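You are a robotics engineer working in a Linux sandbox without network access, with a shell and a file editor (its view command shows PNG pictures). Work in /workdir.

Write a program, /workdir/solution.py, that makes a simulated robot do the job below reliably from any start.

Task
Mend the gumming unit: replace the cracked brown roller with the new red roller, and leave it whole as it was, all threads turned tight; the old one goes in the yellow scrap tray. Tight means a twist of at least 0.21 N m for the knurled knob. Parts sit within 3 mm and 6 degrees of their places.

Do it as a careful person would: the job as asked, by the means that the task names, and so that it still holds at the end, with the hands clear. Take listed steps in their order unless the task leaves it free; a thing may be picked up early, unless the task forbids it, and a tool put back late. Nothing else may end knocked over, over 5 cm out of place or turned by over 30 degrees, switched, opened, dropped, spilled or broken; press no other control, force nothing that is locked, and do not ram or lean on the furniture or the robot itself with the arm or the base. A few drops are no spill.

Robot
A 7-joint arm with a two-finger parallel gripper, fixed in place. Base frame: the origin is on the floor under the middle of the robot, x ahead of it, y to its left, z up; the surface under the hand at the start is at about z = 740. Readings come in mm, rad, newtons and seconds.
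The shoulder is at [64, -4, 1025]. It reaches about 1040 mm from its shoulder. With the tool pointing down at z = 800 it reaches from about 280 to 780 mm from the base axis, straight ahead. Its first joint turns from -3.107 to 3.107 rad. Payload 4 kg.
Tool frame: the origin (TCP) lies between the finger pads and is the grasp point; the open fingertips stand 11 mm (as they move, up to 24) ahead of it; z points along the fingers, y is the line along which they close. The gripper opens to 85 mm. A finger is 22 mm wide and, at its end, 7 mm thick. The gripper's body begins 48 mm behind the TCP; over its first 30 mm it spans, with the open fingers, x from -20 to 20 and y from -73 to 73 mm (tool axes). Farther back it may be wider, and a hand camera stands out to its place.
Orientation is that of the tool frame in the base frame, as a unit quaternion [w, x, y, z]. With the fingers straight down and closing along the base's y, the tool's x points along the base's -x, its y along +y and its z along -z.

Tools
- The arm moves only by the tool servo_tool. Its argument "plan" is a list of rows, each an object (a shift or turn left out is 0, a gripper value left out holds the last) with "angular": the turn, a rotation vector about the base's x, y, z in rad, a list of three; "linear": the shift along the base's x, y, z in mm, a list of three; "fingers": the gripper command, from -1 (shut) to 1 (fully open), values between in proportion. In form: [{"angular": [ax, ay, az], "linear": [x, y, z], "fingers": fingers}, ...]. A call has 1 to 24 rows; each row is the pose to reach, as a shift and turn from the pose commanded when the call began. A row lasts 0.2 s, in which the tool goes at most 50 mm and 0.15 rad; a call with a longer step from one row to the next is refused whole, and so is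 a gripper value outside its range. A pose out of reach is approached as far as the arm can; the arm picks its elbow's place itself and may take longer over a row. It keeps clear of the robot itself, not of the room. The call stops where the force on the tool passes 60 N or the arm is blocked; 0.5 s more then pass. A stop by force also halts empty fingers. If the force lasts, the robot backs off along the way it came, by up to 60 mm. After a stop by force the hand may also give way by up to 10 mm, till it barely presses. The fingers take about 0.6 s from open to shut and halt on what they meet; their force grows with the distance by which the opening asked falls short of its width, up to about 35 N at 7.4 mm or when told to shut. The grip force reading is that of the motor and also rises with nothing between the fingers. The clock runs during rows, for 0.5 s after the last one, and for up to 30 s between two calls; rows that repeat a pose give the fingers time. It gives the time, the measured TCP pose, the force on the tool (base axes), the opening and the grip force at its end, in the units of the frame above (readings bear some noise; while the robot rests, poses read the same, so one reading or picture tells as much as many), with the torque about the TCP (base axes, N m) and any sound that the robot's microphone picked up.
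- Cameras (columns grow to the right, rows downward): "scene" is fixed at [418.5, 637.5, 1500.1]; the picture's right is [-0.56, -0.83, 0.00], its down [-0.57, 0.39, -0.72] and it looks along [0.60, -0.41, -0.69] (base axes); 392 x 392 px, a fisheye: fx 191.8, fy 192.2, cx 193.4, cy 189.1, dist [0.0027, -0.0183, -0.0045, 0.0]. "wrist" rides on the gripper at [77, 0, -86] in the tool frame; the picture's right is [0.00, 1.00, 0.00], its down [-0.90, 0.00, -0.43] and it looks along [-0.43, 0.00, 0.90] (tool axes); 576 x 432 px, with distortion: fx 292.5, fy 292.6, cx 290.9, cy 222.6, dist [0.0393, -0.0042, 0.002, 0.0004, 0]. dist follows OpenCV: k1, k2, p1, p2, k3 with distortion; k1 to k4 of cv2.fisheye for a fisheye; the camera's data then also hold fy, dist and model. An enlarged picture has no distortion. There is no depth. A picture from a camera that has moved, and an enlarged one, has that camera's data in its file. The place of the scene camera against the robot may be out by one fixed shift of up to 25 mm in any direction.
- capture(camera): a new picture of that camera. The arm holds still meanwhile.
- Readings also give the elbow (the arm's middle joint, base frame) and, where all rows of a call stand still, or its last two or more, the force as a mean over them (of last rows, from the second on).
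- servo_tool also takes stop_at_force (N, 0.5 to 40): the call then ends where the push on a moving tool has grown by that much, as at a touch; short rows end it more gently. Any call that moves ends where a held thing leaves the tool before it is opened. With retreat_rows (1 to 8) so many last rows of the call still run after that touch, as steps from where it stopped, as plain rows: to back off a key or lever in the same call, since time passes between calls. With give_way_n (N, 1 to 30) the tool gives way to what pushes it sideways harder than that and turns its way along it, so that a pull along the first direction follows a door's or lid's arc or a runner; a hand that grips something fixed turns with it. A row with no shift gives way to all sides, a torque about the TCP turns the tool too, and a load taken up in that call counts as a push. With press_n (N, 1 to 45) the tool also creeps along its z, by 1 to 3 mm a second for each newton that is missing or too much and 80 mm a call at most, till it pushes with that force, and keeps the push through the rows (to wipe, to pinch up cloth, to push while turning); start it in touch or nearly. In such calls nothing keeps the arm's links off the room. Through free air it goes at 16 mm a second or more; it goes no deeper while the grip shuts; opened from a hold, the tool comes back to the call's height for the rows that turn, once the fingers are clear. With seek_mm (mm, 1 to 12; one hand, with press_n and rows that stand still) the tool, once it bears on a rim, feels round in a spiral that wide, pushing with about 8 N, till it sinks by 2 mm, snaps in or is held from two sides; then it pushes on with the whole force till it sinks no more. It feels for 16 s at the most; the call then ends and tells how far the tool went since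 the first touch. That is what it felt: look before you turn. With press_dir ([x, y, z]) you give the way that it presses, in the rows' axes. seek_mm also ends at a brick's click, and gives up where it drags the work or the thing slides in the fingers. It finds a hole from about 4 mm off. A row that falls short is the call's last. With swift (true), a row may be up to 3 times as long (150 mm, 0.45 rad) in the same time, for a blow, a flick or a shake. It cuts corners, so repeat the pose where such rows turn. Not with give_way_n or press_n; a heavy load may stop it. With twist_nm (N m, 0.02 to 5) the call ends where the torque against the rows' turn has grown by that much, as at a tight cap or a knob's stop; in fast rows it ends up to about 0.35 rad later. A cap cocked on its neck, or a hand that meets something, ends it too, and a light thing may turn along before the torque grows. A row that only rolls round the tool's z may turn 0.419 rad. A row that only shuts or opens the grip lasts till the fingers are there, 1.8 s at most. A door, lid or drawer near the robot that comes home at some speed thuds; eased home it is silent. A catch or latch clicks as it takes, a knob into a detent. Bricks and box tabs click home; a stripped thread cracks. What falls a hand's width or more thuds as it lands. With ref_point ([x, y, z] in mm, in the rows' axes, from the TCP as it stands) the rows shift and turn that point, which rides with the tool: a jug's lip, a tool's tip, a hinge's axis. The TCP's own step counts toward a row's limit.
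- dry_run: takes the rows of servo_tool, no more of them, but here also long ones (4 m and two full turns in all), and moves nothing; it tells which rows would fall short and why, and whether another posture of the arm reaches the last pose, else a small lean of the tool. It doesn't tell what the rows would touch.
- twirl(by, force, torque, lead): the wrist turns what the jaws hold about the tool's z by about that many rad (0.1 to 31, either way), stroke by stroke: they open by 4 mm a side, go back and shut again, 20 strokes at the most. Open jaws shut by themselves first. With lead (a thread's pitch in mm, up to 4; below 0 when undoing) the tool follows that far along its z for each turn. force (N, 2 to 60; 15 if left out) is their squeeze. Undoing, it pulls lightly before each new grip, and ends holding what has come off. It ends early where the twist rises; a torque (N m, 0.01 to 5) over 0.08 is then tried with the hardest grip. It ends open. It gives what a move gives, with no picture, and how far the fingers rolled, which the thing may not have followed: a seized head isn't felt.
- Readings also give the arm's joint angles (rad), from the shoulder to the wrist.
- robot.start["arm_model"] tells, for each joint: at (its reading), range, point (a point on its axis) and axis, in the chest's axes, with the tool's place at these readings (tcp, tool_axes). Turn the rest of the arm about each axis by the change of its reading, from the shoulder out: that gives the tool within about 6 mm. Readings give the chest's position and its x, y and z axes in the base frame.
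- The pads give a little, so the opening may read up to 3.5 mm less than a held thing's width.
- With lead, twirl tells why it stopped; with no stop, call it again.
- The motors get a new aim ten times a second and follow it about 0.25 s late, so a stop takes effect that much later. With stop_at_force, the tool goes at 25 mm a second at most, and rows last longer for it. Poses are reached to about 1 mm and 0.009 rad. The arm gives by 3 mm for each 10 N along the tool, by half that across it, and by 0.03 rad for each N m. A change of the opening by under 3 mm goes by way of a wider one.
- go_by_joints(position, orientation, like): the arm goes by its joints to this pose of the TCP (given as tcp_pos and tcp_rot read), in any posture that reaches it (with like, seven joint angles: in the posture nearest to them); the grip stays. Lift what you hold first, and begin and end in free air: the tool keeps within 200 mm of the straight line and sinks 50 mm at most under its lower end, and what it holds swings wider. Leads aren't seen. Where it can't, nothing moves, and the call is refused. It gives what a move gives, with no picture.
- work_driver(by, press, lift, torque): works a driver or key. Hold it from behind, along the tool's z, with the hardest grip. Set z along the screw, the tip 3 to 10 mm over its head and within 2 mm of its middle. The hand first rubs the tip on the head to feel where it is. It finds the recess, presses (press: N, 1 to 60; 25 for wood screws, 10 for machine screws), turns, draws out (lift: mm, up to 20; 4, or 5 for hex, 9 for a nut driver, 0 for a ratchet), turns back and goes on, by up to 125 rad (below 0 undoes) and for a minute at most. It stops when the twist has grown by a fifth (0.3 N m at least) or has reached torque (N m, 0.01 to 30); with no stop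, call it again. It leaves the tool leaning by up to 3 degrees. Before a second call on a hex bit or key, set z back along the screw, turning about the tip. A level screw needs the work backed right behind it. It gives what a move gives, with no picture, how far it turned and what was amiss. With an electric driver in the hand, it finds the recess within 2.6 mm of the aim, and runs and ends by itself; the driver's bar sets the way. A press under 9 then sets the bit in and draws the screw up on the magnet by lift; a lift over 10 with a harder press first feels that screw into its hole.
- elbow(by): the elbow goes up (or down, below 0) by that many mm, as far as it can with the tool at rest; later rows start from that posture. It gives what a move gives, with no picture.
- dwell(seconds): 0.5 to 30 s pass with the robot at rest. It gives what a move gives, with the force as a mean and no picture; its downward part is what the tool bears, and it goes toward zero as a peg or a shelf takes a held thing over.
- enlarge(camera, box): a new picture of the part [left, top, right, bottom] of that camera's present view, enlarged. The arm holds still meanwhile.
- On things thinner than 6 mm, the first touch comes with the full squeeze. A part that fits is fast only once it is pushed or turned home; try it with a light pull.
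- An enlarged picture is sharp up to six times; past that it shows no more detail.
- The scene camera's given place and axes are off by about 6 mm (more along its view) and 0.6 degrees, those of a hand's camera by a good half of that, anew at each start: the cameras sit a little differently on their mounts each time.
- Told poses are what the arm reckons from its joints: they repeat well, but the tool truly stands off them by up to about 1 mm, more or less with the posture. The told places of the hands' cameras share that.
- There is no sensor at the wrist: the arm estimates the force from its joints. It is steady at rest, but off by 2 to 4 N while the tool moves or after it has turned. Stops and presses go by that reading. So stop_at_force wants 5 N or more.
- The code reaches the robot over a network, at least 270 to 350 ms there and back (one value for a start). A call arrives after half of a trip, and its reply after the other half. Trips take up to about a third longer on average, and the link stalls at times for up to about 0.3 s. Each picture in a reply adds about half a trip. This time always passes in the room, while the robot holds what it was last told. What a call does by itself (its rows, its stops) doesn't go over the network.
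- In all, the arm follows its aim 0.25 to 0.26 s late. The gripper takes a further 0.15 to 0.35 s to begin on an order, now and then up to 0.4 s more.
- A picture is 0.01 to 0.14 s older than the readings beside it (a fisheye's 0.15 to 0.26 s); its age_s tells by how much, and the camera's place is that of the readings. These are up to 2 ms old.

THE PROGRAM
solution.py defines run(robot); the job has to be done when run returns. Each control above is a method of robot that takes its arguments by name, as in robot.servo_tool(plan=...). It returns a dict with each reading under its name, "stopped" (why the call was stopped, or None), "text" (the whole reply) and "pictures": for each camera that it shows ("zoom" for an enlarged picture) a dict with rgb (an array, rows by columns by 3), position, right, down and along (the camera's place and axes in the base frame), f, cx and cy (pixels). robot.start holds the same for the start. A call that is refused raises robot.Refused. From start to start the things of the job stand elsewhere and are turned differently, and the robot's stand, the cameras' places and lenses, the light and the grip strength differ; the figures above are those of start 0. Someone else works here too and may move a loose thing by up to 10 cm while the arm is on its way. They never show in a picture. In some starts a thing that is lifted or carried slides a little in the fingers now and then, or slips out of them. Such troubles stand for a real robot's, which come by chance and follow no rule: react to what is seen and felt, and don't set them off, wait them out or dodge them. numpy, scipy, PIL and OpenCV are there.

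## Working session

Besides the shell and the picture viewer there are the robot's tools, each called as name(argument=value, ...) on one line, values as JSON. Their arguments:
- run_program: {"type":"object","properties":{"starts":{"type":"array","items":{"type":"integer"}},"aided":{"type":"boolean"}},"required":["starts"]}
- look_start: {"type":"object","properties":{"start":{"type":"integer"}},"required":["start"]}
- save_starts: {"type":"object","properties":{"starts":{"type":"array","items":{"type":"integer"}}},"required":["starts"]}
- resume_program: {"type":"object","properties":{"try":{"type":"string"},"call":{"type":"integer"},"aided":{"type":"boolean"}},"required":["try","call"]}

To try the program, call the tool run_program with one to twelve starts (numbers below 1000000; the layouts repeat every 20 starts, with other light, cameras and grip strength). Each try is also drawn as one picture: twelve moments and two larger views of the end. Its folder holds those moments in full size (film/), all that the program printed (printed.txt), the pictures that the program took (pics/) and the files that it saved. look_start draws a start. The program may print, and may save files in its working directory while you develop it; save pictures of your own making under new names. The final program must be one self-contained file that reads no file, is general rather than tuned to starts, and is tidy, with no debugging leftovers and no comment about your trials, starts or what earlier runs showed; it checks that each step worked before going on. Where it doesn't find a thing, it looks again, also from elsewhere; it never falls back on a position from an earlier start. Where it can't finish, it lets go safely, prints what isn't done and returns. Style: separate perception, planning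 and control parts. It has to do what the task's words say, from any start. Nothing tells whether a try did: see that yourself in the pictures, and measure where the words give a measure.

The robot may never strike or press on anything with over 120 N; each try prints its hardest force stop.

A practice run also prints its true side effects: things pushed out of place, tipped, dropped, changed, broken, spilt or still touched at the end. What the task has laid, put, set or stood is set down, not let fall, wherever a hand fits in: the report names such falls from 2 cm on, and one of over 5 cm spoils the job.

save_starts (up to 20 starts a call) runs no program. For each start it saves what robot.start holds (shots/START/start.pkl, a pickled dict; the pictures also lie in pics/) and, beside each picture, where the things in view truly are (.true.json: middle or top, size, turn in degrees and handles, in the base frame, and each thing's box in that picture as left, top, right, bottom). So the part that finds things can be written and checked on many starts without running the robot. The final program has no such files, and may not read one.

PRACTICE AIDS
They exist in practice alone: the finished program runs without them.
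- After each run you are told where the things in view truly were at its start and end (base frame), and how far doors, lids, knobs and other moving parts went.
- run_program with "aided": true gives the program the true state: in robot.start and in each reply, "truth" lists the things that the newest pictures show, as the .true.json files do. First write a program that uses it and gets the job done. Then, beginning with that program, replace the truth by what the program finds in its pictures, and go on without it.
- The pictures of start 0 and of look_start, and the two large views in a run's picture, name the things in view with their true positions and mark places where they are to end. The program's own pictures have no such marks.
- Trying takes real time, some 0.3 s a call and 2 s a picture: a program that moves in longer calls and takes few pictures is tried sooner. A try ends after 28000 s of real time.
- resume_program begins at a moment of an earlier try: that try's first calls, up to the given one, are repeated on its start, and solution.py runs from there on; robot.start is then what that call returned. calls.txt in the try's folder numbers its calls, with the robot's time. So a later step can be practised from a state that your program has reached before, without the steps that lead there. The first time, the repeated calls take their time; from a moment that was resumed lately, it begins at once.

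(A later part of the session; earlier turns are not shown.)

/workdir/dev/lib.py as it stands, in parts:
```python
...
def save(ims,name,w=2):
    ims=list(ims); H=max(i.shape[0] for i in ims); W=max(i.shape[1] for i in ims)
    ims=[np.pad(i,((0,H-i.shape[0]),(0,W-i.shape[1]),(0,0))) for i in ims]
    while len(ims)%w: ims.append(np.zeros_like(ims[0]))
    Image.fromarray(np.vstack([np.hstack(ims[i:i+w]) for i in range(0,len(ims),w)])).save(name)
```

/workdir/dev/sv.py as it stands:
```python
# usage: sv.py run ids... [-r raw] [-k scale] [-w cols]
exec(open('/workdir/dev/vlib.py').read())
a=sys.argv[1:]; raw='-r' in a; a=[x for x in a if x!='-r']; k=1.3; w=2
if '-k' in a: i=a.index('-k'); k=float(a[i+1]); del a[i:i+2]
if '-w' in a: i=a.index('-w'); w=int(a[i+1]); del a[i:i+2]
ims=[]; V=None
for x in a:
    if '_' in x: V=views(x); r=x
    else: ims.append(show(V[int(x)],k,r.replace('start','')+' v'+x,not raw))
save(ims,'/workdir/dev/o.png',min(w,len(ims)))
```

View /workdir/dev/o.png

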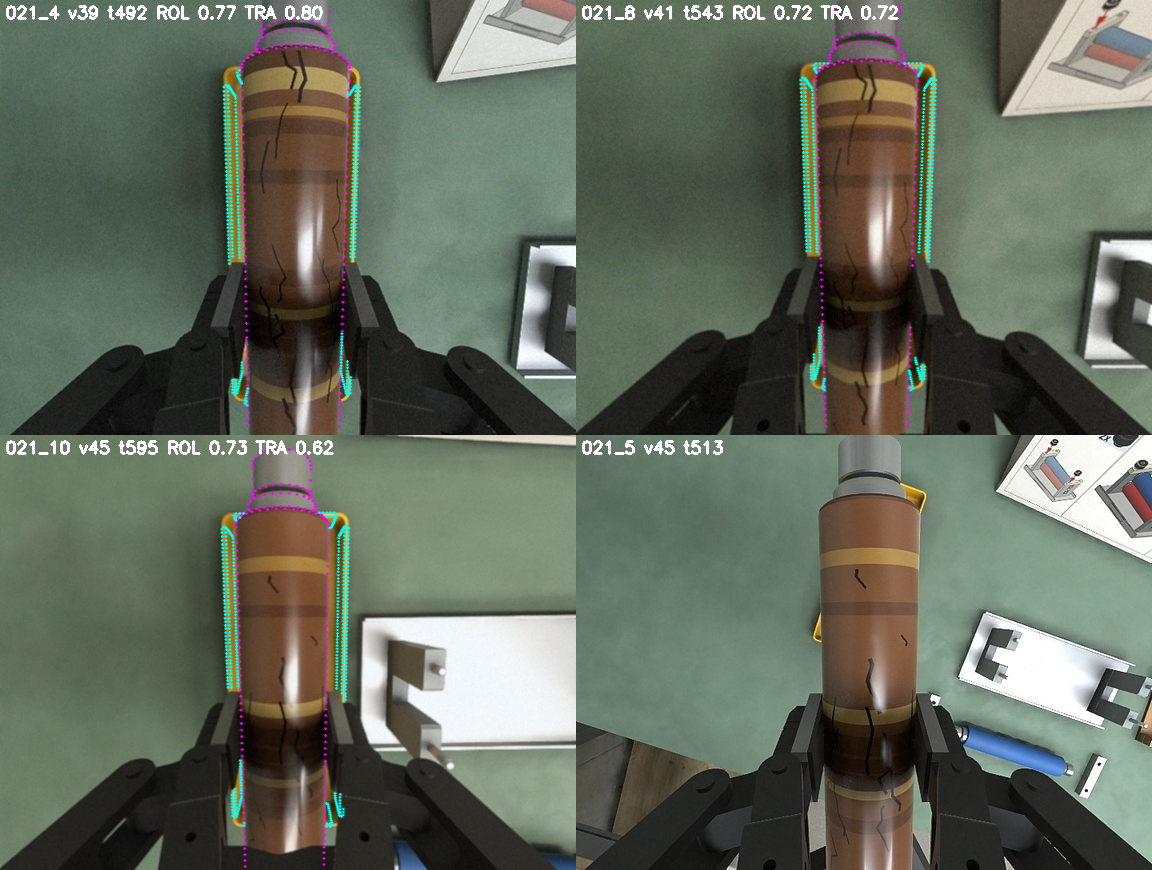

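```bash
cd /workdir && for s in 4 8 5; do echo == $s; awk '/ATTEMPT put the brown/{f=1} f' runs/021_start$s/log.txt | grep -E "fit v[0-9]+ ROLLER|TROUBLE in align it slip|LIFT" | awk '{print}' | cut -c1-140 | sed -e 's/ROLLER up1//' -e 's/at \[.*yaw [-0-9.]*//' | head -24; done; grep -h GRIP runs/021_start*/log.txt | cut -c1-70 | awk '{$1="";print}' | paste - - | head -40
```

```text
== 4
 459.2   fit v33  sup 0.89  d [-0.07  0.02 -0.75] r[0. 0. 0.] 
 463.1   fit v34  sup 0.81  d [ 0.08  0.08 -0.18] r[0. 0. 0.] 
 463.1 LIFT brown roller
 479.6   fit v35  sup 0.79  d [ 1.21 -0.17 -1.93] r[-0. -4. -0.] 
 491.7   fit v39  sup 0.77  d [0.01 0.   0.06] r[ 0. -1. -0.] 
 503.8   fit v43  sup 0.79  d [-1.66 -0.01  2.89] r[-0. 72. -1.] 
 516.0   fit v47  sup 0.74  d [-0.15  0.01  0.31] r[-0.  6. -0.] 
 528.1   fit v51  sup 0.77  d [-0.01  0.01 -0.02] r[ 0. -1. -0.] 
 548.5   fit v58  sup 0.73  d [-0.99  0.03  0.74] r[ 0. 52. -1.] 
 560.4   fit v62  sup 0.72  d [-0.97 -0.04  0.95] r[-0. 60.  1.] 
 572.2   fit v66  sup 0.76  d [-1.3  -0.05  1.25] r[ 0. 64.  1.] 
 584.5   fit v70  sup 0.81  d [-0.04  0.03 -0.08] r[ 0. -1. -1.] 
 596.6   fit v74  sup 0.80  d [ 0.   -0.01 -0.02] r[-0. -2.  0.] 
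 617.4   fit v81  sup 0.78  d [-0.05 -0.01 -0.01] r[-0.  0.  0.] 
 629.6   fit v85  sup 0.80  d [-0.03  0.   -0.  ] r[-0.  1. -0.] 
 641.7   fit v89  sup 0.72  d [-0.62 -0.01  0.59] r[-0. 35.  0.] 
 653.9   fit v93  sup 0.74  d [-0.01  0.01  0.07] r[-0.  1. -0.] 
 666.0   fit v97  sup 0.76  d [-0.01 -0.01 -0.06] r[ 0. -1. -0.] 
 686.7   fit v104  sup 0.75  d [-0.01  0.01  0.09] r[ 0. -0.  0.] 
 698.7   fit v108  sup 0.78  d [-0.01  0.   -0.01] r[ 0. -1. -0.] 
 710.6   fit v112  sup 0.76  d [-0.01 -0.01  0.02] r[-0.  0.  0.] 
 722.7   fit v116  sup 0.72  d [-3.35 -0.03  0.4 ] r[-0. 47.  1.] 
 734.8   fit v120  sup 0.76  d [ 0.02  0.01 -0.  ] r[  0. -13.  -1.] 
 755.1 TROUBLE in align it slipped out of the fingers
== 8
 510.1   fit v35  sup 0.75  d [-0.11 -0.04 -0.64] r[0. 0. 0.] 
 514.3   fit v36  sup 0.76  d [-0.15  0.03 -0.04] r[0. 0. 0.] 
 514.3 LIFT brown roller
 530.8   fit v37  sup 0.72  d [-1.25  0.61  0.56] r[-0. 25. -2.] 
 543.0   fit v41  sup 0.72  d [-0.16  0.06  0.02] r[ 0.  6. -0.] 
 554.8   fit v45  sup 0.70  d [ 0.01 -0.01 -0.08] r[ 0. -1.  0.] 
 554.8   fit v45  sup 0.71  d [ 0.03  0.   -0.16] r[ 0. -2.  0.] 
 566.9   fit v49  sup 0.72  d [-0.12 -0.04  0.27] r[-0.  3.  0.] 
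 578.9   fit v53  sup 0.73  d [ 0.05  0.01 -0.09] r[ 0. -3. -0.] 
 599.8   fit v60  sup 0.71  d [-1.47 -0.04  1.23] r[-0. 79.  1.] 
 611.9   fit v64  sup 0.75  d [-0.03  0.05  0.06] r[-0.  1. -1.] 
 624.1   fit v68  sup 0.75  d [-0.06 -0.04  0.17] r[-0.  3.  1.] 
 636.5   fit v72  sup 0.77  d [-0.09 -0.05  0.22] r[0. 4. 1.] 
 648.6   fit v76  sup 0.74  d [ 0.04  0.05 -0.22] r[ 0. -3. -1.] 
 669.7   fit v83  sup 0.72  d [-0.07 -0.03  0.13] r[-0.  1.  0.] 
 682.1   fit v87  sup 0.76  d [-0.03 -0.01  0.07] r[-0.  2.  0.] 
 694.3   fit v91  sup 0.77  d [ 0.01  0.03 -0.11] r[ 0. -2. -1.] 
 703.7 TROUBLE in align it slipped out of the fingers
 727.1   fit v95  sup 0.77  d [-2.26  0.48 -4.51] r[ 0.  0. -3.] 
 727.1   fit v95  sup 0.57  d [  3.62   2.57 -17.07] r[ 0.  0. -6.] 
 727.1   fit v95  sup 0.45  d [ 10.     3.44 -25.51] r[ 0.  0. -2.] 
 727.1   fit v95  sup 0.40  d [ 17.49   2.74 -27.89] r[ 0.  0. -3.] 
 727.1   fit v95  sup 0.38  d [ 10.49  -2.62 -19.18] r[  0.   0. -77.] 
 727.1   fit v95  sup 0.38  d [ 17.75  -2.48 -13.07] r[  0.   0. -72.] 
== 5
 463.1   fit v33  sup 0.88  d [ 0.16  0.   -0.65] r[0. 0. 0.] 
 467.2   fit v34  sup 0.82  d [ 0.23 -0.09  0.36] r[0. 0. 0.] 
 467.2 LIFT brown roller
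 483.1   fit v35  sup 0.77  d [ 0.04 -0.1  -1.71] r[ 0. -9. -1.] 
 495.2   fit v39  sup 0.79  d [ 0.05 -0.48  3.48] r[-0.  8.  1.] 
 507.7   fit v43  sup 0.79  d [-0.12  0.02  0.07] r[-0.  3.  0.] 
 520.1   fit v47  sup 0.76  d [ 0.05  0.01 -0.  ] r[-0. -1. -1.] 
 532.3   fit v51  sup 0.77  d [-0.03  0.45 -3.45] r[-0. -8. -2.] 
 553.1   fit v58  sup 0.81  d [-0.05  0.   -0.03] r[-0. -0. -0.] 
 565.2   fit v62  sup 0.81  d [-0.05 -0.02  0.07] r[-0.  1.  0.] 
 577.2   fit v66  sup 0.80  d [ 0.03  0.01 -0.09] r[-0. -1. -0.] 
 589.2   fit v70  sup 0.81  d [-0.01 -0.01  0.05] r[0. 1. 0.] 
 601.2   fit v74  sup 0.78  d [-0.02  0.   -0.01] r[-0. -1. -0.] 
 622.2   fit v81  sup 0.80  d [-0.    0.01 -0.06] r[ 0. -2. -1.] 
 634.5   fit v85  sup 0.78  d [-0.02 -0.02  0.05] r[-0.  0.  0.] 
 646.7   fit v89  sup 0.79  d [-0.01  0.   -0.02] r[ 0. -0.  0.] 
 658.9   fit v93  sup 0.78  d [ 0.02 -0.47  3.53] r[ 0. 10.  1.] 
 670.9   fit v97  sup 0.78  d [-0.02  0.48 -3.44] r[ 0. -9. -2.] 
 691.8   fit v104  sup 0.83  d [-0.02 -0.01 -0.1 ] r[ 0. -0.  0.] 
 703.8   fit v108  sup 0.78  d [ 0.05 -0.47  3.5 ] r[-0.  9.  1.] 
 715.8   fit v112  sup 0.78  d [-0.06 -0.    0.22] r[-0.  2.  0.] 
 727.9   fit v116  sup 0.78  d [ 0.04  0.48 -3.65] r[  0. -11.  -2.] 
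 739.9   fit v120  sup 0.80  d [ 0.03 -0.48  3.45] r[-0.  8.  2.] 
 760.6   fit v127  sup 0.82  d [-0.04  0.47 -3.39] r[ 0. -9. -2.] 
 GRIP [ 0.19 0.13 -0.01] r[ -0. -11. 0.] aim-pose [ 0.33 -0.2	 GRIP [ 0.85 0.13 -0.62] r[ -0. -16. 0.] aim-pose [ 0.19 -0.0
 GRIP [ 0.21 0.09 -0.04] r[ -0. -14. -0.] aim-pose [-0.06 -0.0	 GRIP [ 0.66 0.11 -0.67] r[-0. -8. -0.] aim-pose [-0.37 -0.33
 GRIP [-1.83 0.11 2.22] r[-0. 50. -1.] aim-pose [-0.04 -0.08	 GRIP [0.47 0.02 0.54] r[ -0. -23. 5.] aim-pose [-0.04 -0.33
 GRIP [0.49 0.01 0.37] r[ -0. -20. 1.] aim-pose [-0.1 -0.21	 GRIP [0.42 0.08 0.72] r[-0. -7. -1.] aim-pose [ 0.15 -0.13 -0.0
 GRIP [0.43 0.12 0.31] r[-0. -7. -2.] aim-pose [ 0. 0.65 -0.0	 GRIP [0.06 0.13 1.12] r[ -0. -11. 0.] aim-pose [-0.3 -0.25 -
 GRIP [0.13 0.04 0.04] r[ 0. -14. 0.] aim-pose [-0.04 0.32	 GRIP [ 0.23 -0.07 0.16] r[-0. -0. 0.] aim-pose [ 0.24 -0.04 -
 GRIP [ 0.7 -0.04 -0.5 ] r[ 0. -3. 0.] aim-pose [ 0.04 -0.11 -	 GRIP [ 0.61 -0.08 0.22] r[-0. -5. 0.] aim-pose [-0.09 -0.01 -
 GRIP [ 0.51 -0.06 -0.29] r[-0. -3. 0.] aim-pose [-0.08 -0.06 -	 GRIP [ 0.36 -0.13 0.38] r[-0. -2. 3.] aim-pose [ 0.11 0.15 -
 GRIP [ 0.88 0.04 -3.2 ] r[ 0. -27. -0.] aim-pose [0.01 0.29	 GRIP [ 0.58 -0.13 -0.75] r[ -0. -13. 0.] aim-pose [-0.01 -0.2
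 GRIP [ 0.71 -0.13 0.1 ] r[-0. -4. 0.] aim-pose [-0.6 0.27	 GRIP [ 0.88 -0.07 0.04] r[0. 0. 0.] aim-pose [ 0.13 -0.3 -0.0
 GRIP [ 0.57 -0.06 -0.16] r[-0. -6. 3.] aim-pose [0.06 0.15 0.1	 GRIP [0.07 0.04 0.33] r[ 0. -3. 0.] aim-pose [-0.04 0.11 -0.1
 GRIP [-0.25 -0.03 0.47] r[-0. -1. 0.] aim-pose [-0.32 0.41	 GRIP [ 0.29 0.27 -0.07] r[-0. -2. 0.] aim-pose [ 0.26 0.08 -
 GRIP [0.14 0.29 0.05] r[0. 2. 0.] aim-pose [0.29 0.2 0.2 ] r[-	 GRIP [-0.19 0.22 -0.08] r[-0. 2. -2.] aim-pose [ 0.16 0.14 -
 GRIP [ 0.42 0.2 -0.23] r[-0. 3. 3.] aim-pose [-0.21 0.2	 GRIP [ 0.42 0.13 -0.87] r[-0. -9. 2.] aim-pose [-0.2 0.07
 GRIP [ 0.99 0.12 -1.72] r[ 0. -25. -3.] aim-pose [-1.18 0.4	 GRIP [ 0.7 0.15 -0.82] r[ 0. -16. 1.] aim-pose [-0.15 0.1
 GRIP [ 0.65 0.18 -0.45] r[ -0. -24. 1.] aim-pose [-0.27 0.0	 GRIP [0.5 0.19 1.02] r[ 0. -3. -3.] aim-pose [ 0.1 -0.32 -0.0
 GRIP [0.63 0.23 0.18] r[ 0. -1. -2.] aim-pose [0.13 0.36 0.4 ]	 GRIP [0.61 0.21 0.18] r[ 0. -1. -1.] aim-pose [ 0.21 -0.17 0.2
 GRIP [0.65 0.23 0.19] r[ 0. -2. -1.] aim-pose [-0.12 0.02 0.2	 GRIP [0.61 0.23 0.24] r[ 0. -3. -1.] aim-pose [ 0.29 -0.28 0.0
 GRIP [0.66 0.2 0.19] r[ 0. -2. -1.] aim-pose [0.28 0.15 0.2 ]	 GRIP [0.63 0.2 0.25] r[ 0. -3. -0.] aim-pose [ 0.18 -0.34 0.2
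 GRIP [-0.1 0.26 0.6 ] r[-0. -2. 0.] aim-pose [ 0. 0.3 -0.	 GRIP [-0.34 0.17 0.45] r[ 0. -4. 0.] aim-pose [-0.14 0.48
 GRIP [ 0.02 -0.19 -8.77] r[ 0. -6. 0.] aim-pose [0.14 0.22 0.2	 GRIP [ 0.06 -0.17 -0.57] r[ 0. -4. 0.] aim-pose [0.31 0.2 0.2
 GRIP [ 1.43 -0.26 -0.12] r[ 0. -5. 0.] aim-pose [-0.4 0.33	 GRIP [ 1.05 -0.23 0.64] r[-0. -6. -0.] aim-pose [ 0.29 0.09 -
 GRIP [-0.23 -0.28 -0.75] r[-0. -0. 1.] aim-pose [-0.09 0.13	 GRIP [ 0.41 -0.11 -0.39] r[ 0. -6. 0.] aim-pose [0.11 0.15 0.7
 GRIP [ 0.86 -0.09 0.35] r[ 0. -7. 0.] aim-pose [ 0.03 -0.09	 GRIP [ 0.35 -0.14 -0.11] r[ 0. -5. -1.] aim-pose [-0.08 0.14
 GRIP [ 0.42 -0.13 0.61] r[ 0. -4. 0.] aim-pose [-0.25 0.12 -	 GRIP [-0.12 -0.18 -0.24] r[-0. -1. -4.] aim-pose [-0.03 0.23
 GRIP [-0.55 -0.18 -0.36] r[ 0. -9. -2.] aim-pose [-0.23 0.26	 GRIP [ 0.26 0.43 -0. ] r[ -0. -11. 0.] aim-pose [ 0.22 -0.2
 GRIP [0.14 0.46 0.08] r[ -0. -14. 0.] aim-pose [0.34 0.38 0.3	 GRIP [ 0.8 0.39 -0.11] r[ 0. -5. 0.] aim-pose [ 0.01 0.12 -
 GRIP [ 0.61 0.39 -0.72] r[ 0. -5. 0.] aim-pose [-0.1 0.08	
```

View /workdir/runs/021_start10/film.png

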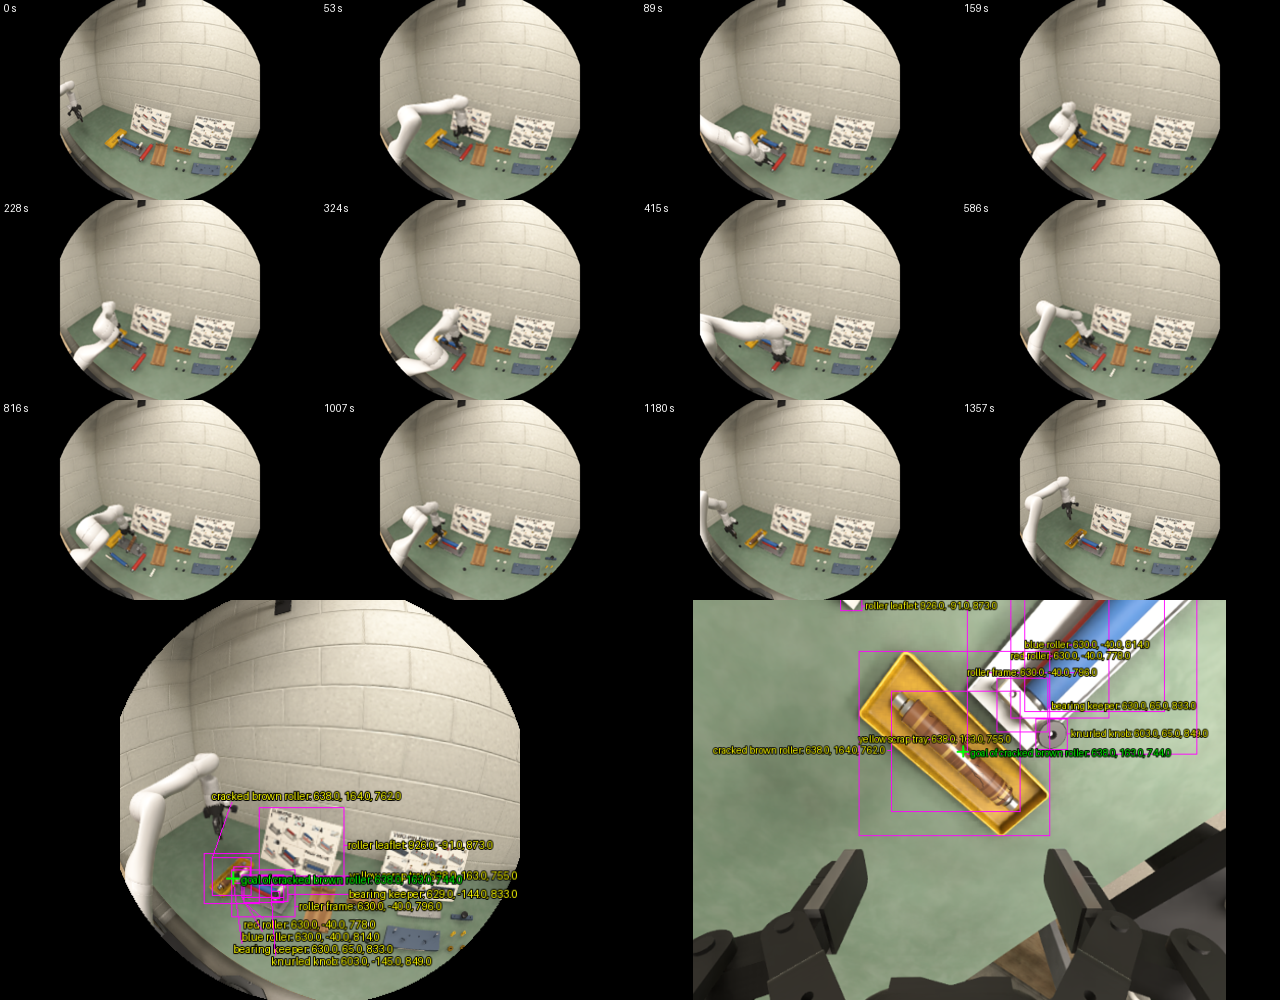

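```bash
cd /workdir && grep -n -e "-8.77" runs/021_start*/log.txt | cut -c1-150; for s in 2 13 5 8 10 4; do echo "== $s: $(grep -E 'GAP|SEATED' runs/021_start$s/log.txt | sed -E 's/^ *[0-9.]+ //; s/ roller//; s/left /L/; s/right /R/; s/GAP //' | tr '\n' ';')"; done; sed -n 436,441p runs/021_start4/log.txt | cut -c1-260; grep -n "left the tool" -r runs/021_start4/calls.txt | cut -c1-400 | head -3
```

```text
runs/021_start10/log.txt:67: 109.9   fit v15 ROLLER up1 sup 0.54 at [ 523.3  -187.91  807.12] yaw 3.082 d [-3.94 -2.7  -8.77] r[ 0.  0. -4.] 
runs/021_start4/log.txt:71: 182.6   fit v13 KNOB up1 sup 0.83 at [369.14  18.25 913.08] yaw -3.136 d [ 0.02 -0.19 -8.77] r[ 0. -6.  0.] 
runs/021_start4/log.txt:72: 182.6 GRIP [ 0.02 -0.19 -8.77] r[ 0. -6.  0.] aim-pose [0.14 0.22 0.2 ] r[-1.  3. -3.]
== 2: -0.07 Lknob;-0.82 Rknob;-0.18 Lkeeper;0.26 Rkeeper;-0.48 blue;3.33 brown;0.71 red;CHECK_SEATED red;SEATED red [ 0.08 -0.44 -0.67];1.14 blue;CHECK_SEATED blue;SEATED blue [ 0.15 -0.38 -0.69];0.07 Rkeeper;CHECK_SEATED Rkeeper;SEATED Rkeeper [0.12 0.27 0.21];14.40 Lkeeper;14.72 Lkeeper;14.61 Lkeeper;14.32 Lkeeper;25.55 Lkeeper;0.61 Lkeeper;CHECK_SEATED Lkeeper;SEATED Lkeeper [ 0.18 -0.27  0.45];-0.75 Rknob;CHECK_SEATED Rknob;SEATED Rknob [-0.12 -0.09 -0.58];-0.29 Lknob;CHECK_SEATED Lknob;SEATED Lknob [ 0.24 -0.02  0.66];
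== 13: -0.20 Lknob;-0.09 Rknob;-0.30 Lkeeper;-0.27 Rkeeper;-0.28 blue;1.88 brown;-0.13 red;CHECK_SEATED red;SEATED red [ 0.28  0.29 -0.56];0.03 blue;CHECK_SEATED blue;SEATED blue [ 0.13  0.04 -0.38];0.09 Rkeeper;CHECK_SEATED Rkeeper;SEATED Rkeeper [-0.17  0.26 -0.16];0.31 Lkeeper;CHECK_SEATED Lkeeper;SEATED Lkeeper [-0.19  0.04 -0.02];0.10 Rknob;CHECK_SEATED Rknob;SEATED Rknob [ 0.01  0.   -0.05];0.05 Lknob;CHECK_SEATED Lknob;SEATED Lknob [ 0.02  0.02 -0.09];
== 5: -0.20 Lknob;-0.31 Rknob;-0.52 Lkeeper;-0.44 Rkeeper;-0.38 blue;0.26 brown;
== 8: 0.12 Lknob;-0.43 Rknob;0.07 Lkeeper;-0.23 Rkeeper;
== 10: 0.40 Lknob;-0.45 Rknob;0.71 Lkeeper;0.29 Rkeeper;1.69 brown;-0.83 red;CHECK_SEATED red;SEATED red [-0.01  0.09 -0.69];-0.05 blue;CHECK_SEATED blue;SEATED blue [ 0.41 -0.08 -0.42];0.33 Rkeeper;CHECK_SEATED Rkeeper;SEATED Rkeeper [-0.37  0.29 -0.17];-0.16 Lkeeper;CHECK_SEATED Lkeeper;SEATED Lkeeper [ 0.33 -0.15  0.25];-0.50 Rknob;CHECK_SEATED Rknob;SEATED Rknob [-0.23 -0.03 -0.59];-1.11 Lknob;CHECK_SEATED Lknob;SEATED Lknob [-0.15  0.16 -0.64];
== 4: 4.25 Lknob;0.08 Rknob;0.12 Lkeeper;0.39 Rkeeper;-0.29 blue;
 755.1   > servo 9 [ 137.5 -163.9 -180. ] [-0.06  0.31 -0.4 ]  -> [630.6, 274.4, 932.4] F [0.4, -2.2, -2.3] Mz 0.1 w 0.0 j3/7 -0.974 -0.771 ['heard: thud', 'stopped in row 8: the held thing left the tool']
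 755.1 TROUBLE in align it slipped out of the fingers
 755.1 RECOVER
 755.1 SEARCH frame
 758.1   > servo 11 [-100.3 -355.9  102.7] [-0.01 -0.27 -0.24]  -> [527.7, -77.2, 1038.8] F [-0.2, 0.6, -1.0] Mz -0.09 w 85.2 j3/7 -1.319 -0.578 
 758.1 TROUBLE in search the arm did not reach [ 530.  -82. 1035.] (None)
```

```bash
cd /workdir && sed -n 62,82p runs/021_start4/log.txt | cut -c1-220; awk '/ATTEMPT fit the left keeper/{f=1} /ATTEMPT fit the right knob/{f=0} f' runs/021_start2/log.txt | cut -c1-230 | head -80
```

```text
 167.2   > servo 17 [0.  0.  0.7] [ 0.  -0.  -4.7]  -> [552.9, 14.6, 873.9] F [0.1, 1.0, -1.5] Mz 0.08 w 26.9 j3/7 1.299 -0.822 
 171.5   > servo 12 [0. 0. 0.] [-0.   0.   4.7]  -> [552.6, 15.0, 874.3] F [2.2, 7.0, -1.8] Mz 0.04 w 26.9 j3/7 -1.251 2.356 
 173.0   > servo 3 [0.  0.  4.1] [0. 0. 0.] {'stop_at_force': 6} -> [552.9, 14.3, 877.9] F [0.3, 1.6, -0.2] Mz 0.1 w 26.9 j3/7 -1.251 2.354 
 174.8   > servo 5 [ 0.   0.  17.1] [0. 0. 0.] {'stop_at_force': 12} -> [552.5, 13.9, 895.1] F [-1.4, -1.0, 0.8] Mz 0.01 w 26.9 j3/7 -1.267 2.372 
 175.9   > servo 1 [0.  0.  9.7] [0. 0. 0.]  -> [552.3, 14.7, 905.0] F [-0.7, -0.9, 1.3] Mz 0.08 w 26.9 j3/7 -1.276 2.381 
 175.9 ALIGN left knob
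 180.7   > servo 20 [-159.     4.1    0. ] [ 0.   -0.   -2.72]  -> [393.7, 18.5, 904.3] F [-3.7, -3.6, 3.6] Mz -0.12 w 26.4 j3/7 -0.745 0.016 
 182.6   > servo 5 [-23.8   0.6   0. ] [-0.   -0.   -0.41]  -> [370.2, 19.0, 904.7] F [-3.1, -4.9, 1.8] Mz 0.03 w 26.4 j3/7 -0.651 -0.311 
 182.6   fit v13 KNOB up1 sup 0.40 at [373.49  18.28 907.17] yaw -3.136 d [ 4.35 -0.21 -2.85] r[-0. 28. -0.] 
 182.6   fit v13 KNOB up1 sup 0.83 at [369.14  18.25 913.08] yaw -3.136 d [ 0.02 -0.19 -8.77] r[ 0. -6.  0.] 
 182.6 GRIP [ 0.02 -0.19 -8.77] r[ 0. -6.  0.] aim-pose [0.14 0.22 0.2 ] r[-1.  3. -3.]
 182.6 LOWER
 184.4   > servo 1 [-0.  -0.1  0. ] [ 0. -0. -0.]  -> [370.2, 18.9, 904.7] F [-2.8, -4.7, 2.0] Mz 0.05 w 26.4 j3/7 -0.651 -0.311 
 186.5   > servo 6 [  0.    0.  -97.5] [ 0. -0. -0.]  -> [370.0, 19.6, 807.1] F [-4.3, -4.3, 2.7] Mz -0.17 w 26.4 j3/7 -0.464 -0.565 
 188.9   > servo 8 [  0.   -0.2 -36.9] [-0.  0. -0.] {'stop_at_force': 8} -> [369.2, 18.7, 770.3] F [0.2, -0.7, 0.2] Mz 0.18 w 26.4 j3/7 -0.328 -0.648 
 191.2   > servo 13 [  0.   0. -20.] [-0.  0. -0.] {'stop_at_force': 5.5} -> [370.4, 18.9, 763.7] F [-0.4, -0.4, -0.7] Mz 0.1 w 26.4 j3/7 -0.304 -0.66 ['stopped in row 7: TOUCH']
 192.7   > servo 9 [  0.    0.  -13.3] [-0.  0. -0.] {'stop_at_force': 5.5} -> [370.6, 18.8, 763.7] F [0.5, -0.1, 1.2] Mz 0.01 w 26.4 j3/7 -0.302 -0.658 ['stopped in row 3: TOUCH']
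 192.7 GAP 4.25 left knob
 194.3   > servo 2 [0. 0. 0.] [0. 0. 0.]  -> [370.5, 18.9, 763.7] F [0.4, 0.2, 0.7] Mz 0.02 w 42.3 j3/7 -0.302 -0.658 
 195.5   > servo 2 [ 0.  0. 20.] [-0.  0.  0.]  -> [370.1, 18.5, 784.3] F [0.7, 0.7, 0.3] Mz -0.02 w 42.3 j3/7 -0.375 -0.614 
 197.5   > servo 5 [  0.    0.  121.3] [0. 0. 0.]  -> [369.8, 19.1, 904.9] F [0.4, 0.7, 0.4] Mz -0.1 w 42.3 j3/7 -0.649 -0.304 
 711.2 ATTEMPT fit the left keeper
 711.2 TAKE left keeper
 715.1   > servo 9 [-294.4   81.    -0.1] [ 0.  0. -0.]  -> [254.2, 495.0, 905.3] F [-0.5, -0.5, 0.4] Mz 0.02 w 30.4 j3/7 -0.332 -0.578 
 715.1   fit v63 KEEPER up1 sup 0.87 at [254.34 495.41 741.39] yaw 0.786 d [0.09 0.06 0.08] r[ 0.  0. -0.] 
 716.9   > servo 1 [ 0.1  0.2 -0.1] [-0. -0. -0.]  -> [254.6, 494.9, 905.2] F [-0.6, -0.4, 0.4] Mz 0.06 w 30.4 j3/7 -0.332 -0.576 
 718.5   > servo 4 [  0.    0.  -87.6] [-0. -0. -0.]  -> [254.8, 495.2, 817.1] F [1.1, -0.6, 0.3] Mz 0.02 w 30.4 j3/7 -0.295 -0.607 
 718.5   fit v64 KEEPER up1 sup 0.88 at [254.43 495.43 741.26] yaw 0.786 d [ 0.08 -0.05 -0.13] r[0. 0. 0.] 
 718.5 LIFT left keeper
 720.3   > servo 1 [-0.1  0.1  0. ] [-0. -0. -0.]  -> [254.9, 495.7, 816.7] F [0.6, -1.3, 0.0] Mz 0.18 w 30.4 j3/7 -0.29 -0.614 
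 723.0   > servo 9 [  0.   0. -44.] [-0. -0.  0.] {'stop_at_force': 7} -> [253.9, 495.6, 772.9] F [-0.2, 0.9, 0.7] Mz -0.06 w 30.4 j3/7 -0.288 -0.648 
 724.6   > servo 2 [0. 0. 0.] [0. 0. 0.]  -> [254.1, 495.6, 773.2] F [0.1, 0.8, 1.1] Mz 0.02 w 15.7 j3/7 -0.288 -0.648 
 725.9   > servo 2 [0. 0. 8.] [-0. -0.  0.] {'stop_at_force': 12} -> [254.5, 495.5, 781.4] F [-0.1, -0.1, -1.1] Mz -0.27 w 15.7 j3/7 -0.291 -0.644 
 727.7   > servo 5 [  0.    0.  123.7] [-0.  0.  0.]  -> [254.5, 495.1, 904.9] F [-1.9, -0.7, -0.6] Mz -0.12 w 15.7 j3/7 -0.339 -0.59 
 727.7 INSERT left keeper
 727.7 ALIGN left keeper frame
 729.8   > servo 6 [144.8  66.7   0. ] [-0.   -0.    0.01]  -> [399.8, 561.9, 904.4] F [-2.2, -0.8, -0.9] Mz -0.04 w 15.7 j3/7 -0.297 -0.342 
 729.8   fit v65 KEEPER up1 sup 0.89 at [399.73 562.48 904.04] yaw -2.349 d [0.63 0.23 0.18] r[ 0. -1. -2.] 
 729.8   fit v65 FRAME up1 sup 0.82 at [474.21 488.54 740.82] yaw 0.791 d [ 0.36 -0.04 -0.2 ] r[ 0.  0. -0.] 
 729.8 GRIP [0.63 0.23 0.18] r[ 0. -1. -2.] aim-pose [0.13 0.36 0.4 ] r[-1. -2.  0.]
 729.8 LOWER
 731.8   > servo 1 [-0.5  0.   0. ] [ 0. -0. -0.]  -> [399.6, 561.9, 904.6] F [-2.0, -0.7, -1.1] Mz -0.12 w 15.7 j3/7 -0.297 -0.344 
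 733.3   > servo 3 [  0.    0.  -16.8] [-0.  0. -0.]  -> [398.8, 562.2, 888.0] F [-0.8, -0.5, -0.5] Mz -0.14 w 15.7 j3/7 -0.295 -0.349 
 736.9   > servo 24 [  0.1  -0.  -38. ] [ 0. -0. -0.] {'stop_at_force': 5.5} -> [398.9, 562.0, 873.4] F [-0.5, -0.2, 1.0] Mz 0.06 w 15.7 j3/7 -0.291 -0.351 ['stopped in row 13: TOUCH']
 738.6   > servo 15 [  0.   -0.  -23.4] [ 0. -0. -0.] {'stop_at_force': 5.5} -> [398.9, 562.0, 873.4] F [1.1, 0.4, -1.1] Mz 0.03 w 15.7 j3/7 -0.291 -0.351 ['stopped in row 5: TOUCH']
 738.6 GAP 14.40 left keeper
 740.3   > servo 4 [ 0.   0.  14.6] [0. 0. 0.] {'stop_at_force': 12} -> [399.2, 562.3, 888.0] F [-0.5, -0.1, -0.7] Mz -0.12 w 15.7 j3/7 -0.291 -0.347 
 740.3 ALIGN left keeper frame
 741.4   > servo 1 [ 0.  0. 17.] [0. 0. 0.]  -> [398.6, 562.4, 904.3] F [-0.7, -0.4, -1.8] Mz -0.1 w 15.7 j3/7 -0.291 -0.342 
 742.8   > servo 3 [ 0. -0.  0.] [ 0. -0. -0.]  -> [399.0, 562.5, 904.7] F [-0.6, -0.2, -1.3] Mz -0.15 w 15.7 j3/7 -0.291 -0.342 
 742.8   fit v66 KEEPER up1 sup 0.85 at [398.32 562.59 904.61] yaw -2.351 d [-0.02 -0.02 -0.  ] r[0. 0. 1.] 
 742.8   fit v66 FRAME up1 sup 0.84 at [474.09 488.35 740.61] yaw 0.792 d [-0.21 -0.05 -0.21] r[0. 0. 1.] 
 742.8 GRIP [0.61 0.21 0.18] r[ 0. -1. -1.] aim-pose [ 0.21 -0.17  0.2 ] r[-1. -2. -1.]
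 742.8 LOWER
 744.9   > servo 1 [-0.2 -0.4  0. ] [ 0. -0.  0.]  -> [399.0, 562.5, 904.7] F [-0.4, -0.1, -1.2] Mz -0.13 w 15.7 j3/7 -0.291 -0.342 
 746.4   > servo 3 [  0.    0.  -17.1] [ 0.  0. -0.]  -> [398.2, 561.4, 887.4] F [-0.8, -1.5, -0.5] Mz -0.09 w 15.7 j3/7 -0.29 -0.351 
 749.8   > servo 24 [  0.2   0.1 -37.9] [-0.  0. -0.] {'stop_at_force': 5.5} -> [398.8, 561.7, 873.5] F [0.9, 1.1, 1.2] Mz 0.17 w 15.7 j3/7 -0.286 -0.353 ['stopped in row 13: TOUCH']
 751.5   > servo 15 [  0.1   0.1 -23.7] [-0.  0. -0.] {'stop_at_force': 5.5} -> [398.8, 561.7, 873.5] F [0.1, 0.4, 0.5] Mz -0.16 w 15.7 j3/7 -0.284 -0.353 ['stopped in row 4: TOUCH']
 751.5 GAP 14.72 left keeper
 753.2   > servo 4 [ 0.   0.  14.3] [-0. -0.  0.] {'stop_at_force': 12} -> [398.9, 561.8, 887.9] F [-0.2, -0.4, -0.7] Mz -0.05 w 15.7 j3/7 -0.286 -0.347 
 753.2 ALIGN left keeper frame
 754.2   > servo 1 [ 0.   0.  17.2] [0. 0. 0.]  -> [398.1, 561.5, 904.4] F [-0.7, -0.2, -0.8] Mz -0.04 w 15.7 j3/7 -0.286 -0.344 
 755.7   > servo 3 [0.8 0.8 0. ] [-0.  0. -0.]  -> [399.4, 562.4, 904.7] F [-0.5, -0.9, -0.7] Mz -0.06 w 15.7 j3/7 -0.286 -0.342 
 755.7   fit v67 KEEPER up1 sup 0.88 at [398.86 562.69 905.  ] yaw -2.350 d [0.05 0.02 0.02] r[-0. -2. -0.] 
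 755.7   fit v67 FRAME up1 sup 0.84 at [473.98 488.17 740.7 ] yaw 0.791 d [-0.21 -0.04  0.1 ] r[ 0.  0. -1.] 
 755.7 GRIP [0.65 0.23 0.19] r[ 0. -2. -1.] aim-pose [-0.12  0.02  0.2 ] r[-0.  4. -1.]
 755.7 LOWER
 757.8   > servo 1 [-0.1 -0.1  0. ] [-0.  0. -0.]  -> [399.6, 562.3, 904.9] F [-0.3, -0.5, -1.3] Mz -0.09 w 15.7 j3/7 -0.286 -0.346 
 759.3   > servo 3 [  0.   0. -17.] [-0.  0. -0.]  -> [399.4, 562.7, 888.0] F [-0.7, -1.3, -0.8] Mz 0.04 w 15.7 j3/7 -0.284 -0.349 
 762.7   > servo 24 [  0.   -0.1 -38. ] [-0. -0.  0.] {'stop_at_force': 5.5} -> [399.6, 562.2, 873.3] F [0.0, -0.3, 0.7] Mz 0.1 w 15.7 j3/7 -0.281 -0.349 ['stopped in row 13: TOUCH']
 764.3   > servo 15 [  0.   -0.1 -23.4] [-0. -0.  0.] {'stop_at_force': 5.5} -> [399.4, 562.2, 873.5] F [0.1, -0.2, 0.1] Mz 0.06 w 15.7 j3/7 -0.279 -0.351 ['stopped in row 4: TOUCH']
 764.3 GAP 14.61 left keeper
 765.9   > servo 4 [ 0.   0.  14.4] [0. 0. 0.] {'stop_at_force': 12} -> [399.3, 563.6, 888.0] F [0.7, 0.1, -0.5] Mz -0.12 w 15.7 j3/7 -0.279 -0.349 
 765.9 ALIGN left keeper frame
 767.0   > servo 1 [ 0.   0.  17.1] [ 0.  0. -0.]  -> [399.4, 562.8, 904.4] F [0.8, -0.1, 1.1] Mz -0.1 w 15.7 j3/7 -0.279 -0.342 
 768.5   > servo 3 [-1.4 -1.5  0. ] [-0. -0.  0.]  -> [398.0, 561.6, 904.9] F [1.3, -0.2, 1.4] Mz -0.08 w 15.7 j3/7 -0.279 -0.346 
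 768.5   fit v68 KEEPER up1 sup 0.86 at [397.02 561.72 904.63] yaw -2.355 d [-0.04 -0.01  0.04] r[-0. -0.  0.] 
 768.5   fit v68 FRAME up1 sup 0.83 at [473.67 488.16 740.84] yaw 0.790 d [-0.22  0.21  0.14] r[ 0.  0. -0.] 
 768.5 GRIP [0.61 0.23 0.24] r[ 0. -3. -1.] aim-pose [ 0.29 -0.28  0.07] r[-1. -0.  3.]
 768.5 LOWER
 770.7   > servo 1 [-0.2 -0.2  0. ] [ 0. -0.  0.]  -> [398.0, 561.6, 904.8] F [1.4, -0.3, 1.4] Mz -0.12 w 15.7 j3/7 -0.279 -0.346 
 772.1   > servo 3 [  0.    0.  -16.9] [ 0. -0.  0.]  -> [398.1, 560.9, 887.6] F [0.2, 0.1, 0.9] Mz -0.03 w 15.7 j3/7 -0.278 -0.349 
 774.3   > servo 24 [ -0.1   0.  -37.8] [ 0. -0.  0.] {'stop_at_force': 5.5} -> [398.0, 560.9, 884.5] F [-0.3, 0.6, 0.7] Mz -0.01 w 15.7 j3/7 -0.276 -0.349 ['stopped in row 6: TOUCH']
 777.4   > servo 22 [ -0.1   0.  -34.4] [ 0. -0.  0.] {'stop_at_force': 5.5} -> [399.0, 561.4, 873.4] F [1.3, 0.6, 0.8] Mz 0.07 w 15.7 j3/7 -0.274 -0.351 ['stopped in row 11: TOUCH']
 779.2   > servo 15 [ -0.1   0.  -23.3] [ 0. -0.  0.] {'stop_at_force': 5.5} -> [399.0, 561.4, 873.4] F [1.1, 0.4, 0.5] Mz -0.08 w 15.7 j3/7 -0.272 -0.351 ['stopped in row 5: TOUCH']
 779.2 GAP 14.32 left keeper
 780.9   > servo 4 [ 0.   0.  14.7] [0. 0. 0.] {'stop_at_force': 12} -> [398.0, 561.4, 888.2] F [1.0, -1.4, -1.6] Mz -0.08 w 15.7 j3/7 -0.274 -0.34 
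 780.9 ALIGN left keeper frame
 782.1   > servo 1 [ 0.   0.  16.9] [0. 0. 0.]  -> [398.3, 560.8, 904.7] F [1.0, -0.2, 0.0] Mz -0.09 w 15.7 j3/7 -0.274 -0.335 
 783.6   > servo 3 [-0.1  1.4  0. ] [ 0. -0.  0.]  -> [398.2, 562.6, 904.7] F [0.7, -0.2, -0.1] Mz -0.01 w 15.7 j3/7 -0.274 -0.335 
 783.6   fit v69 KEEPER up1 sup 0.88 at [397.51 562.98 904.96] yaw -2.347 d [ 0.05 -0.02 -0.05] r[0. 1. 0.] 
 783.6   fit v69 FRAME up1 sup 0.85 at [473.94 488.27 740.76] yaw 0.791 d [ 0.27 -0.11 -0.08] r[0. 0. 1.] 
 783.6 GRIP [0.66 0.2  0.19] r[ 0. -2. -1.] aim-pose [0.28 0.15 0.2 ] r[-1.  1. -3.]
 783.6 LOWER
 785.7   > servo 1 [ 0. -0.  0.] [-0.  0. -0.]  -> [398.2, 562.6, 904.8] F [0.7, -0.2, -0.2] Mz -0.05 w 15.7 j3/7 -0.274 -0.335 
 787.1   > servo 3 [  0.   0. -17.] [ 0.  0. -0.]  -> [398.0, 562.1, 888.3] F [1.3, -0.4, -1.0] Mz 0.07 w 15.7 j3/7 -0.272 -0.34 
 789.2   > servo 24 [ -0.    0.1 -38.1] [-0.  0. -0.] {'stop_at_force': 5.5} -> [397.5, 562.3, 884.5] F [-0.3, 0.1, -0.9] Mz -0.07 w 15.7 j3/7 -0.271 -0.34 ['stopped in row 6: TOUCH']
 790.9   > servo 22 [ -0.    0.1 -34.6] [-0.  0. -0.] {'stop_at_force': 5.5} -> [397.8, 562.2, 884.5] F [0.3, 0.4, 0.2] Mz -0.09 w 15.7 j3/7 -0.271 -0.34 ['stopped in row 4: TOUCH']
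 790.9 GAP 25.55 left keeper
 792.0   > servo 1 [0.  0.  3.4] [ 0. -0.  0.] {'stop_at_force': 12} -> [398.1, 562.3, 887.6] F [0.2, -1.0, -0.2] Mz 0.07 w 15.7 j3/7 -0.271 -0.339 
 792.0 ALIGN left keeper frame
```

```bash
cd /workdir && grep -n -E " 73[6-9]\.[0-9]| 790\.9| 751\.5" runs/021_start2/calls.txt | cut -c1-160; python3 dev/sv.py 021_start4 13 021_start2 65 -k 1.0 -w 2 && cp dev/o.png dev/o1.png && python3 dev/sv.py 021_start4 13 16 -r -k 1.0 -w 2 && python3 -c "
from PIL import Image; import numpy as np
Image.fromarray(np.vstack([np.array(Image.open('dev/o1.png')),np.array(Image.open('dev/o.png'))])).save('dev/o.png')"
```

```text
303:303 736.9 s servo_tool
304:304 738.6 s servo_tool
312:312 751.5 s servo_tool
337:337 790.9 s servo_tool
```

View /workdir/dev/o.png

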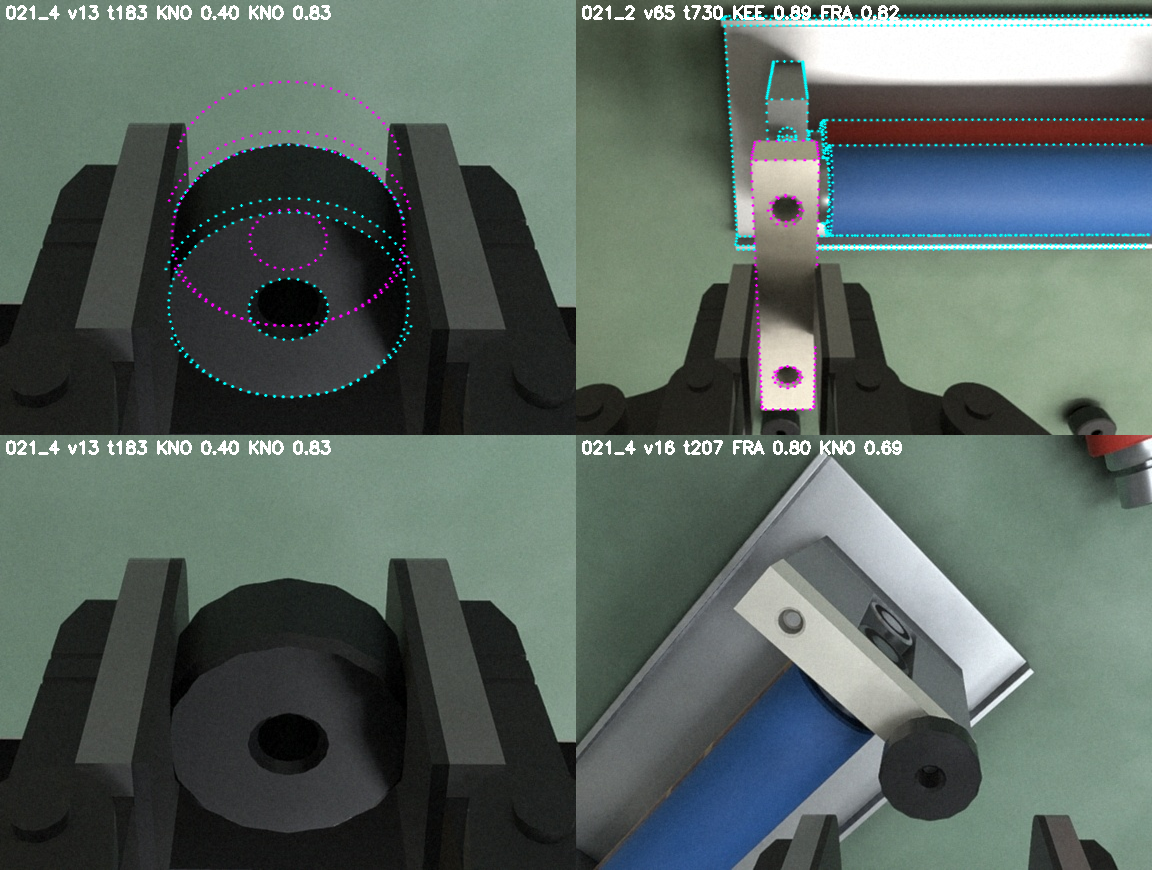

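```bash
cd /workdir && cat > solution.py <<'E'
import numpy as np
def run(robot):
    def show(r): print(r['time'],r['tcp_pos'],r['force'],r['stopped'])
    show(robot.start)
    z=robot.start['tcp_pos'][2]
    for f in (8,11,14,18,24):
        r=robot.servo_tool(plan=[{'linear':[0,0,-1.2*(i+1)]} for i in range(8)],stop_at_force=f); print(f,end=' '); show(r)
        if not r['stopped']: break
E
```

```text
(no output)
```

resume_program(try="021_start2", call=304, aided=true)

```text
start 2: the program ran to its end; ended at 741 s after 1 calls; force stops 0; side effects: gr keeper0 is still touched; picture: runs/022_start2/film.png
truly, at the start (base frame, mm): red roller middle [677.0, 312.0, 764.0], turned -60.0 degrees; blue roller middle [474.0, 488.0, 814.0], turned -45.0 degrees; bearing keeper middle [400.0, 562.0, 833.0], turned -45.0 degrees; bearing keeper middle [548.0, 414.0, 833.0], turned -45.0 degrees; knurled knob middle [380.0, 543.0, 849.0], turned -45.0 degrees; knurled knob middle [529.0, 395.0, 849.0], turned -45.0 degrees; cracked brown roller middle [474.0, 488.0, 778.0], turned -45.0 degrees; scrap top [276.0, 771.0, 744.0], turned -45.0 degrees
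truly, at the end (base frame, mm): red roller middle [474.0, 488.0, 778.0], turned -45.0 degrees; blue roller middle [475.0, 488.0, 814.0], turned -45.0 degrees; bearing keeper middle [399.0, 562.0, 838.0], turned -45.0 degrees; bearing keeper middle [549.0, 415.0, 833.0], turned -45.0 degrees; knurled knob middle [247.0, 417.0, 749.0], turned -47.0 degrees; knurled knob middle [403.0, 262.0, 749.0], turned -30.0 degrees; cracked brown roller middle [273.0, 771.0, 762.0], turned -134.0 degrees; scrap top [275.0, 770.0, 744.0], turned -45.0 degrees; roller frame middle [474.0, 488.0, 796.0], turned -45.0 degrees; yellow scrap tray middle [275.0, 770.0, 755.0], turned -45.0 degrees; roller leaflet middle [764.0, 661.0, 873.0], turned -49.0 degrees; roller cradle middle [700.0, 332.0, 755.0], turned 45.0 degrees
738.6 [398.9, 561.8, 873.4] [1.1, 0.4, -1.1] stopped in row 5: the force on the tool changed by as much as was asked; the commanded pose now lies on the row's line, as far along as the tool got
8 741.1 [399.3, 562.3, 864.1] [-0.8, -0.8, -0.2] None
```

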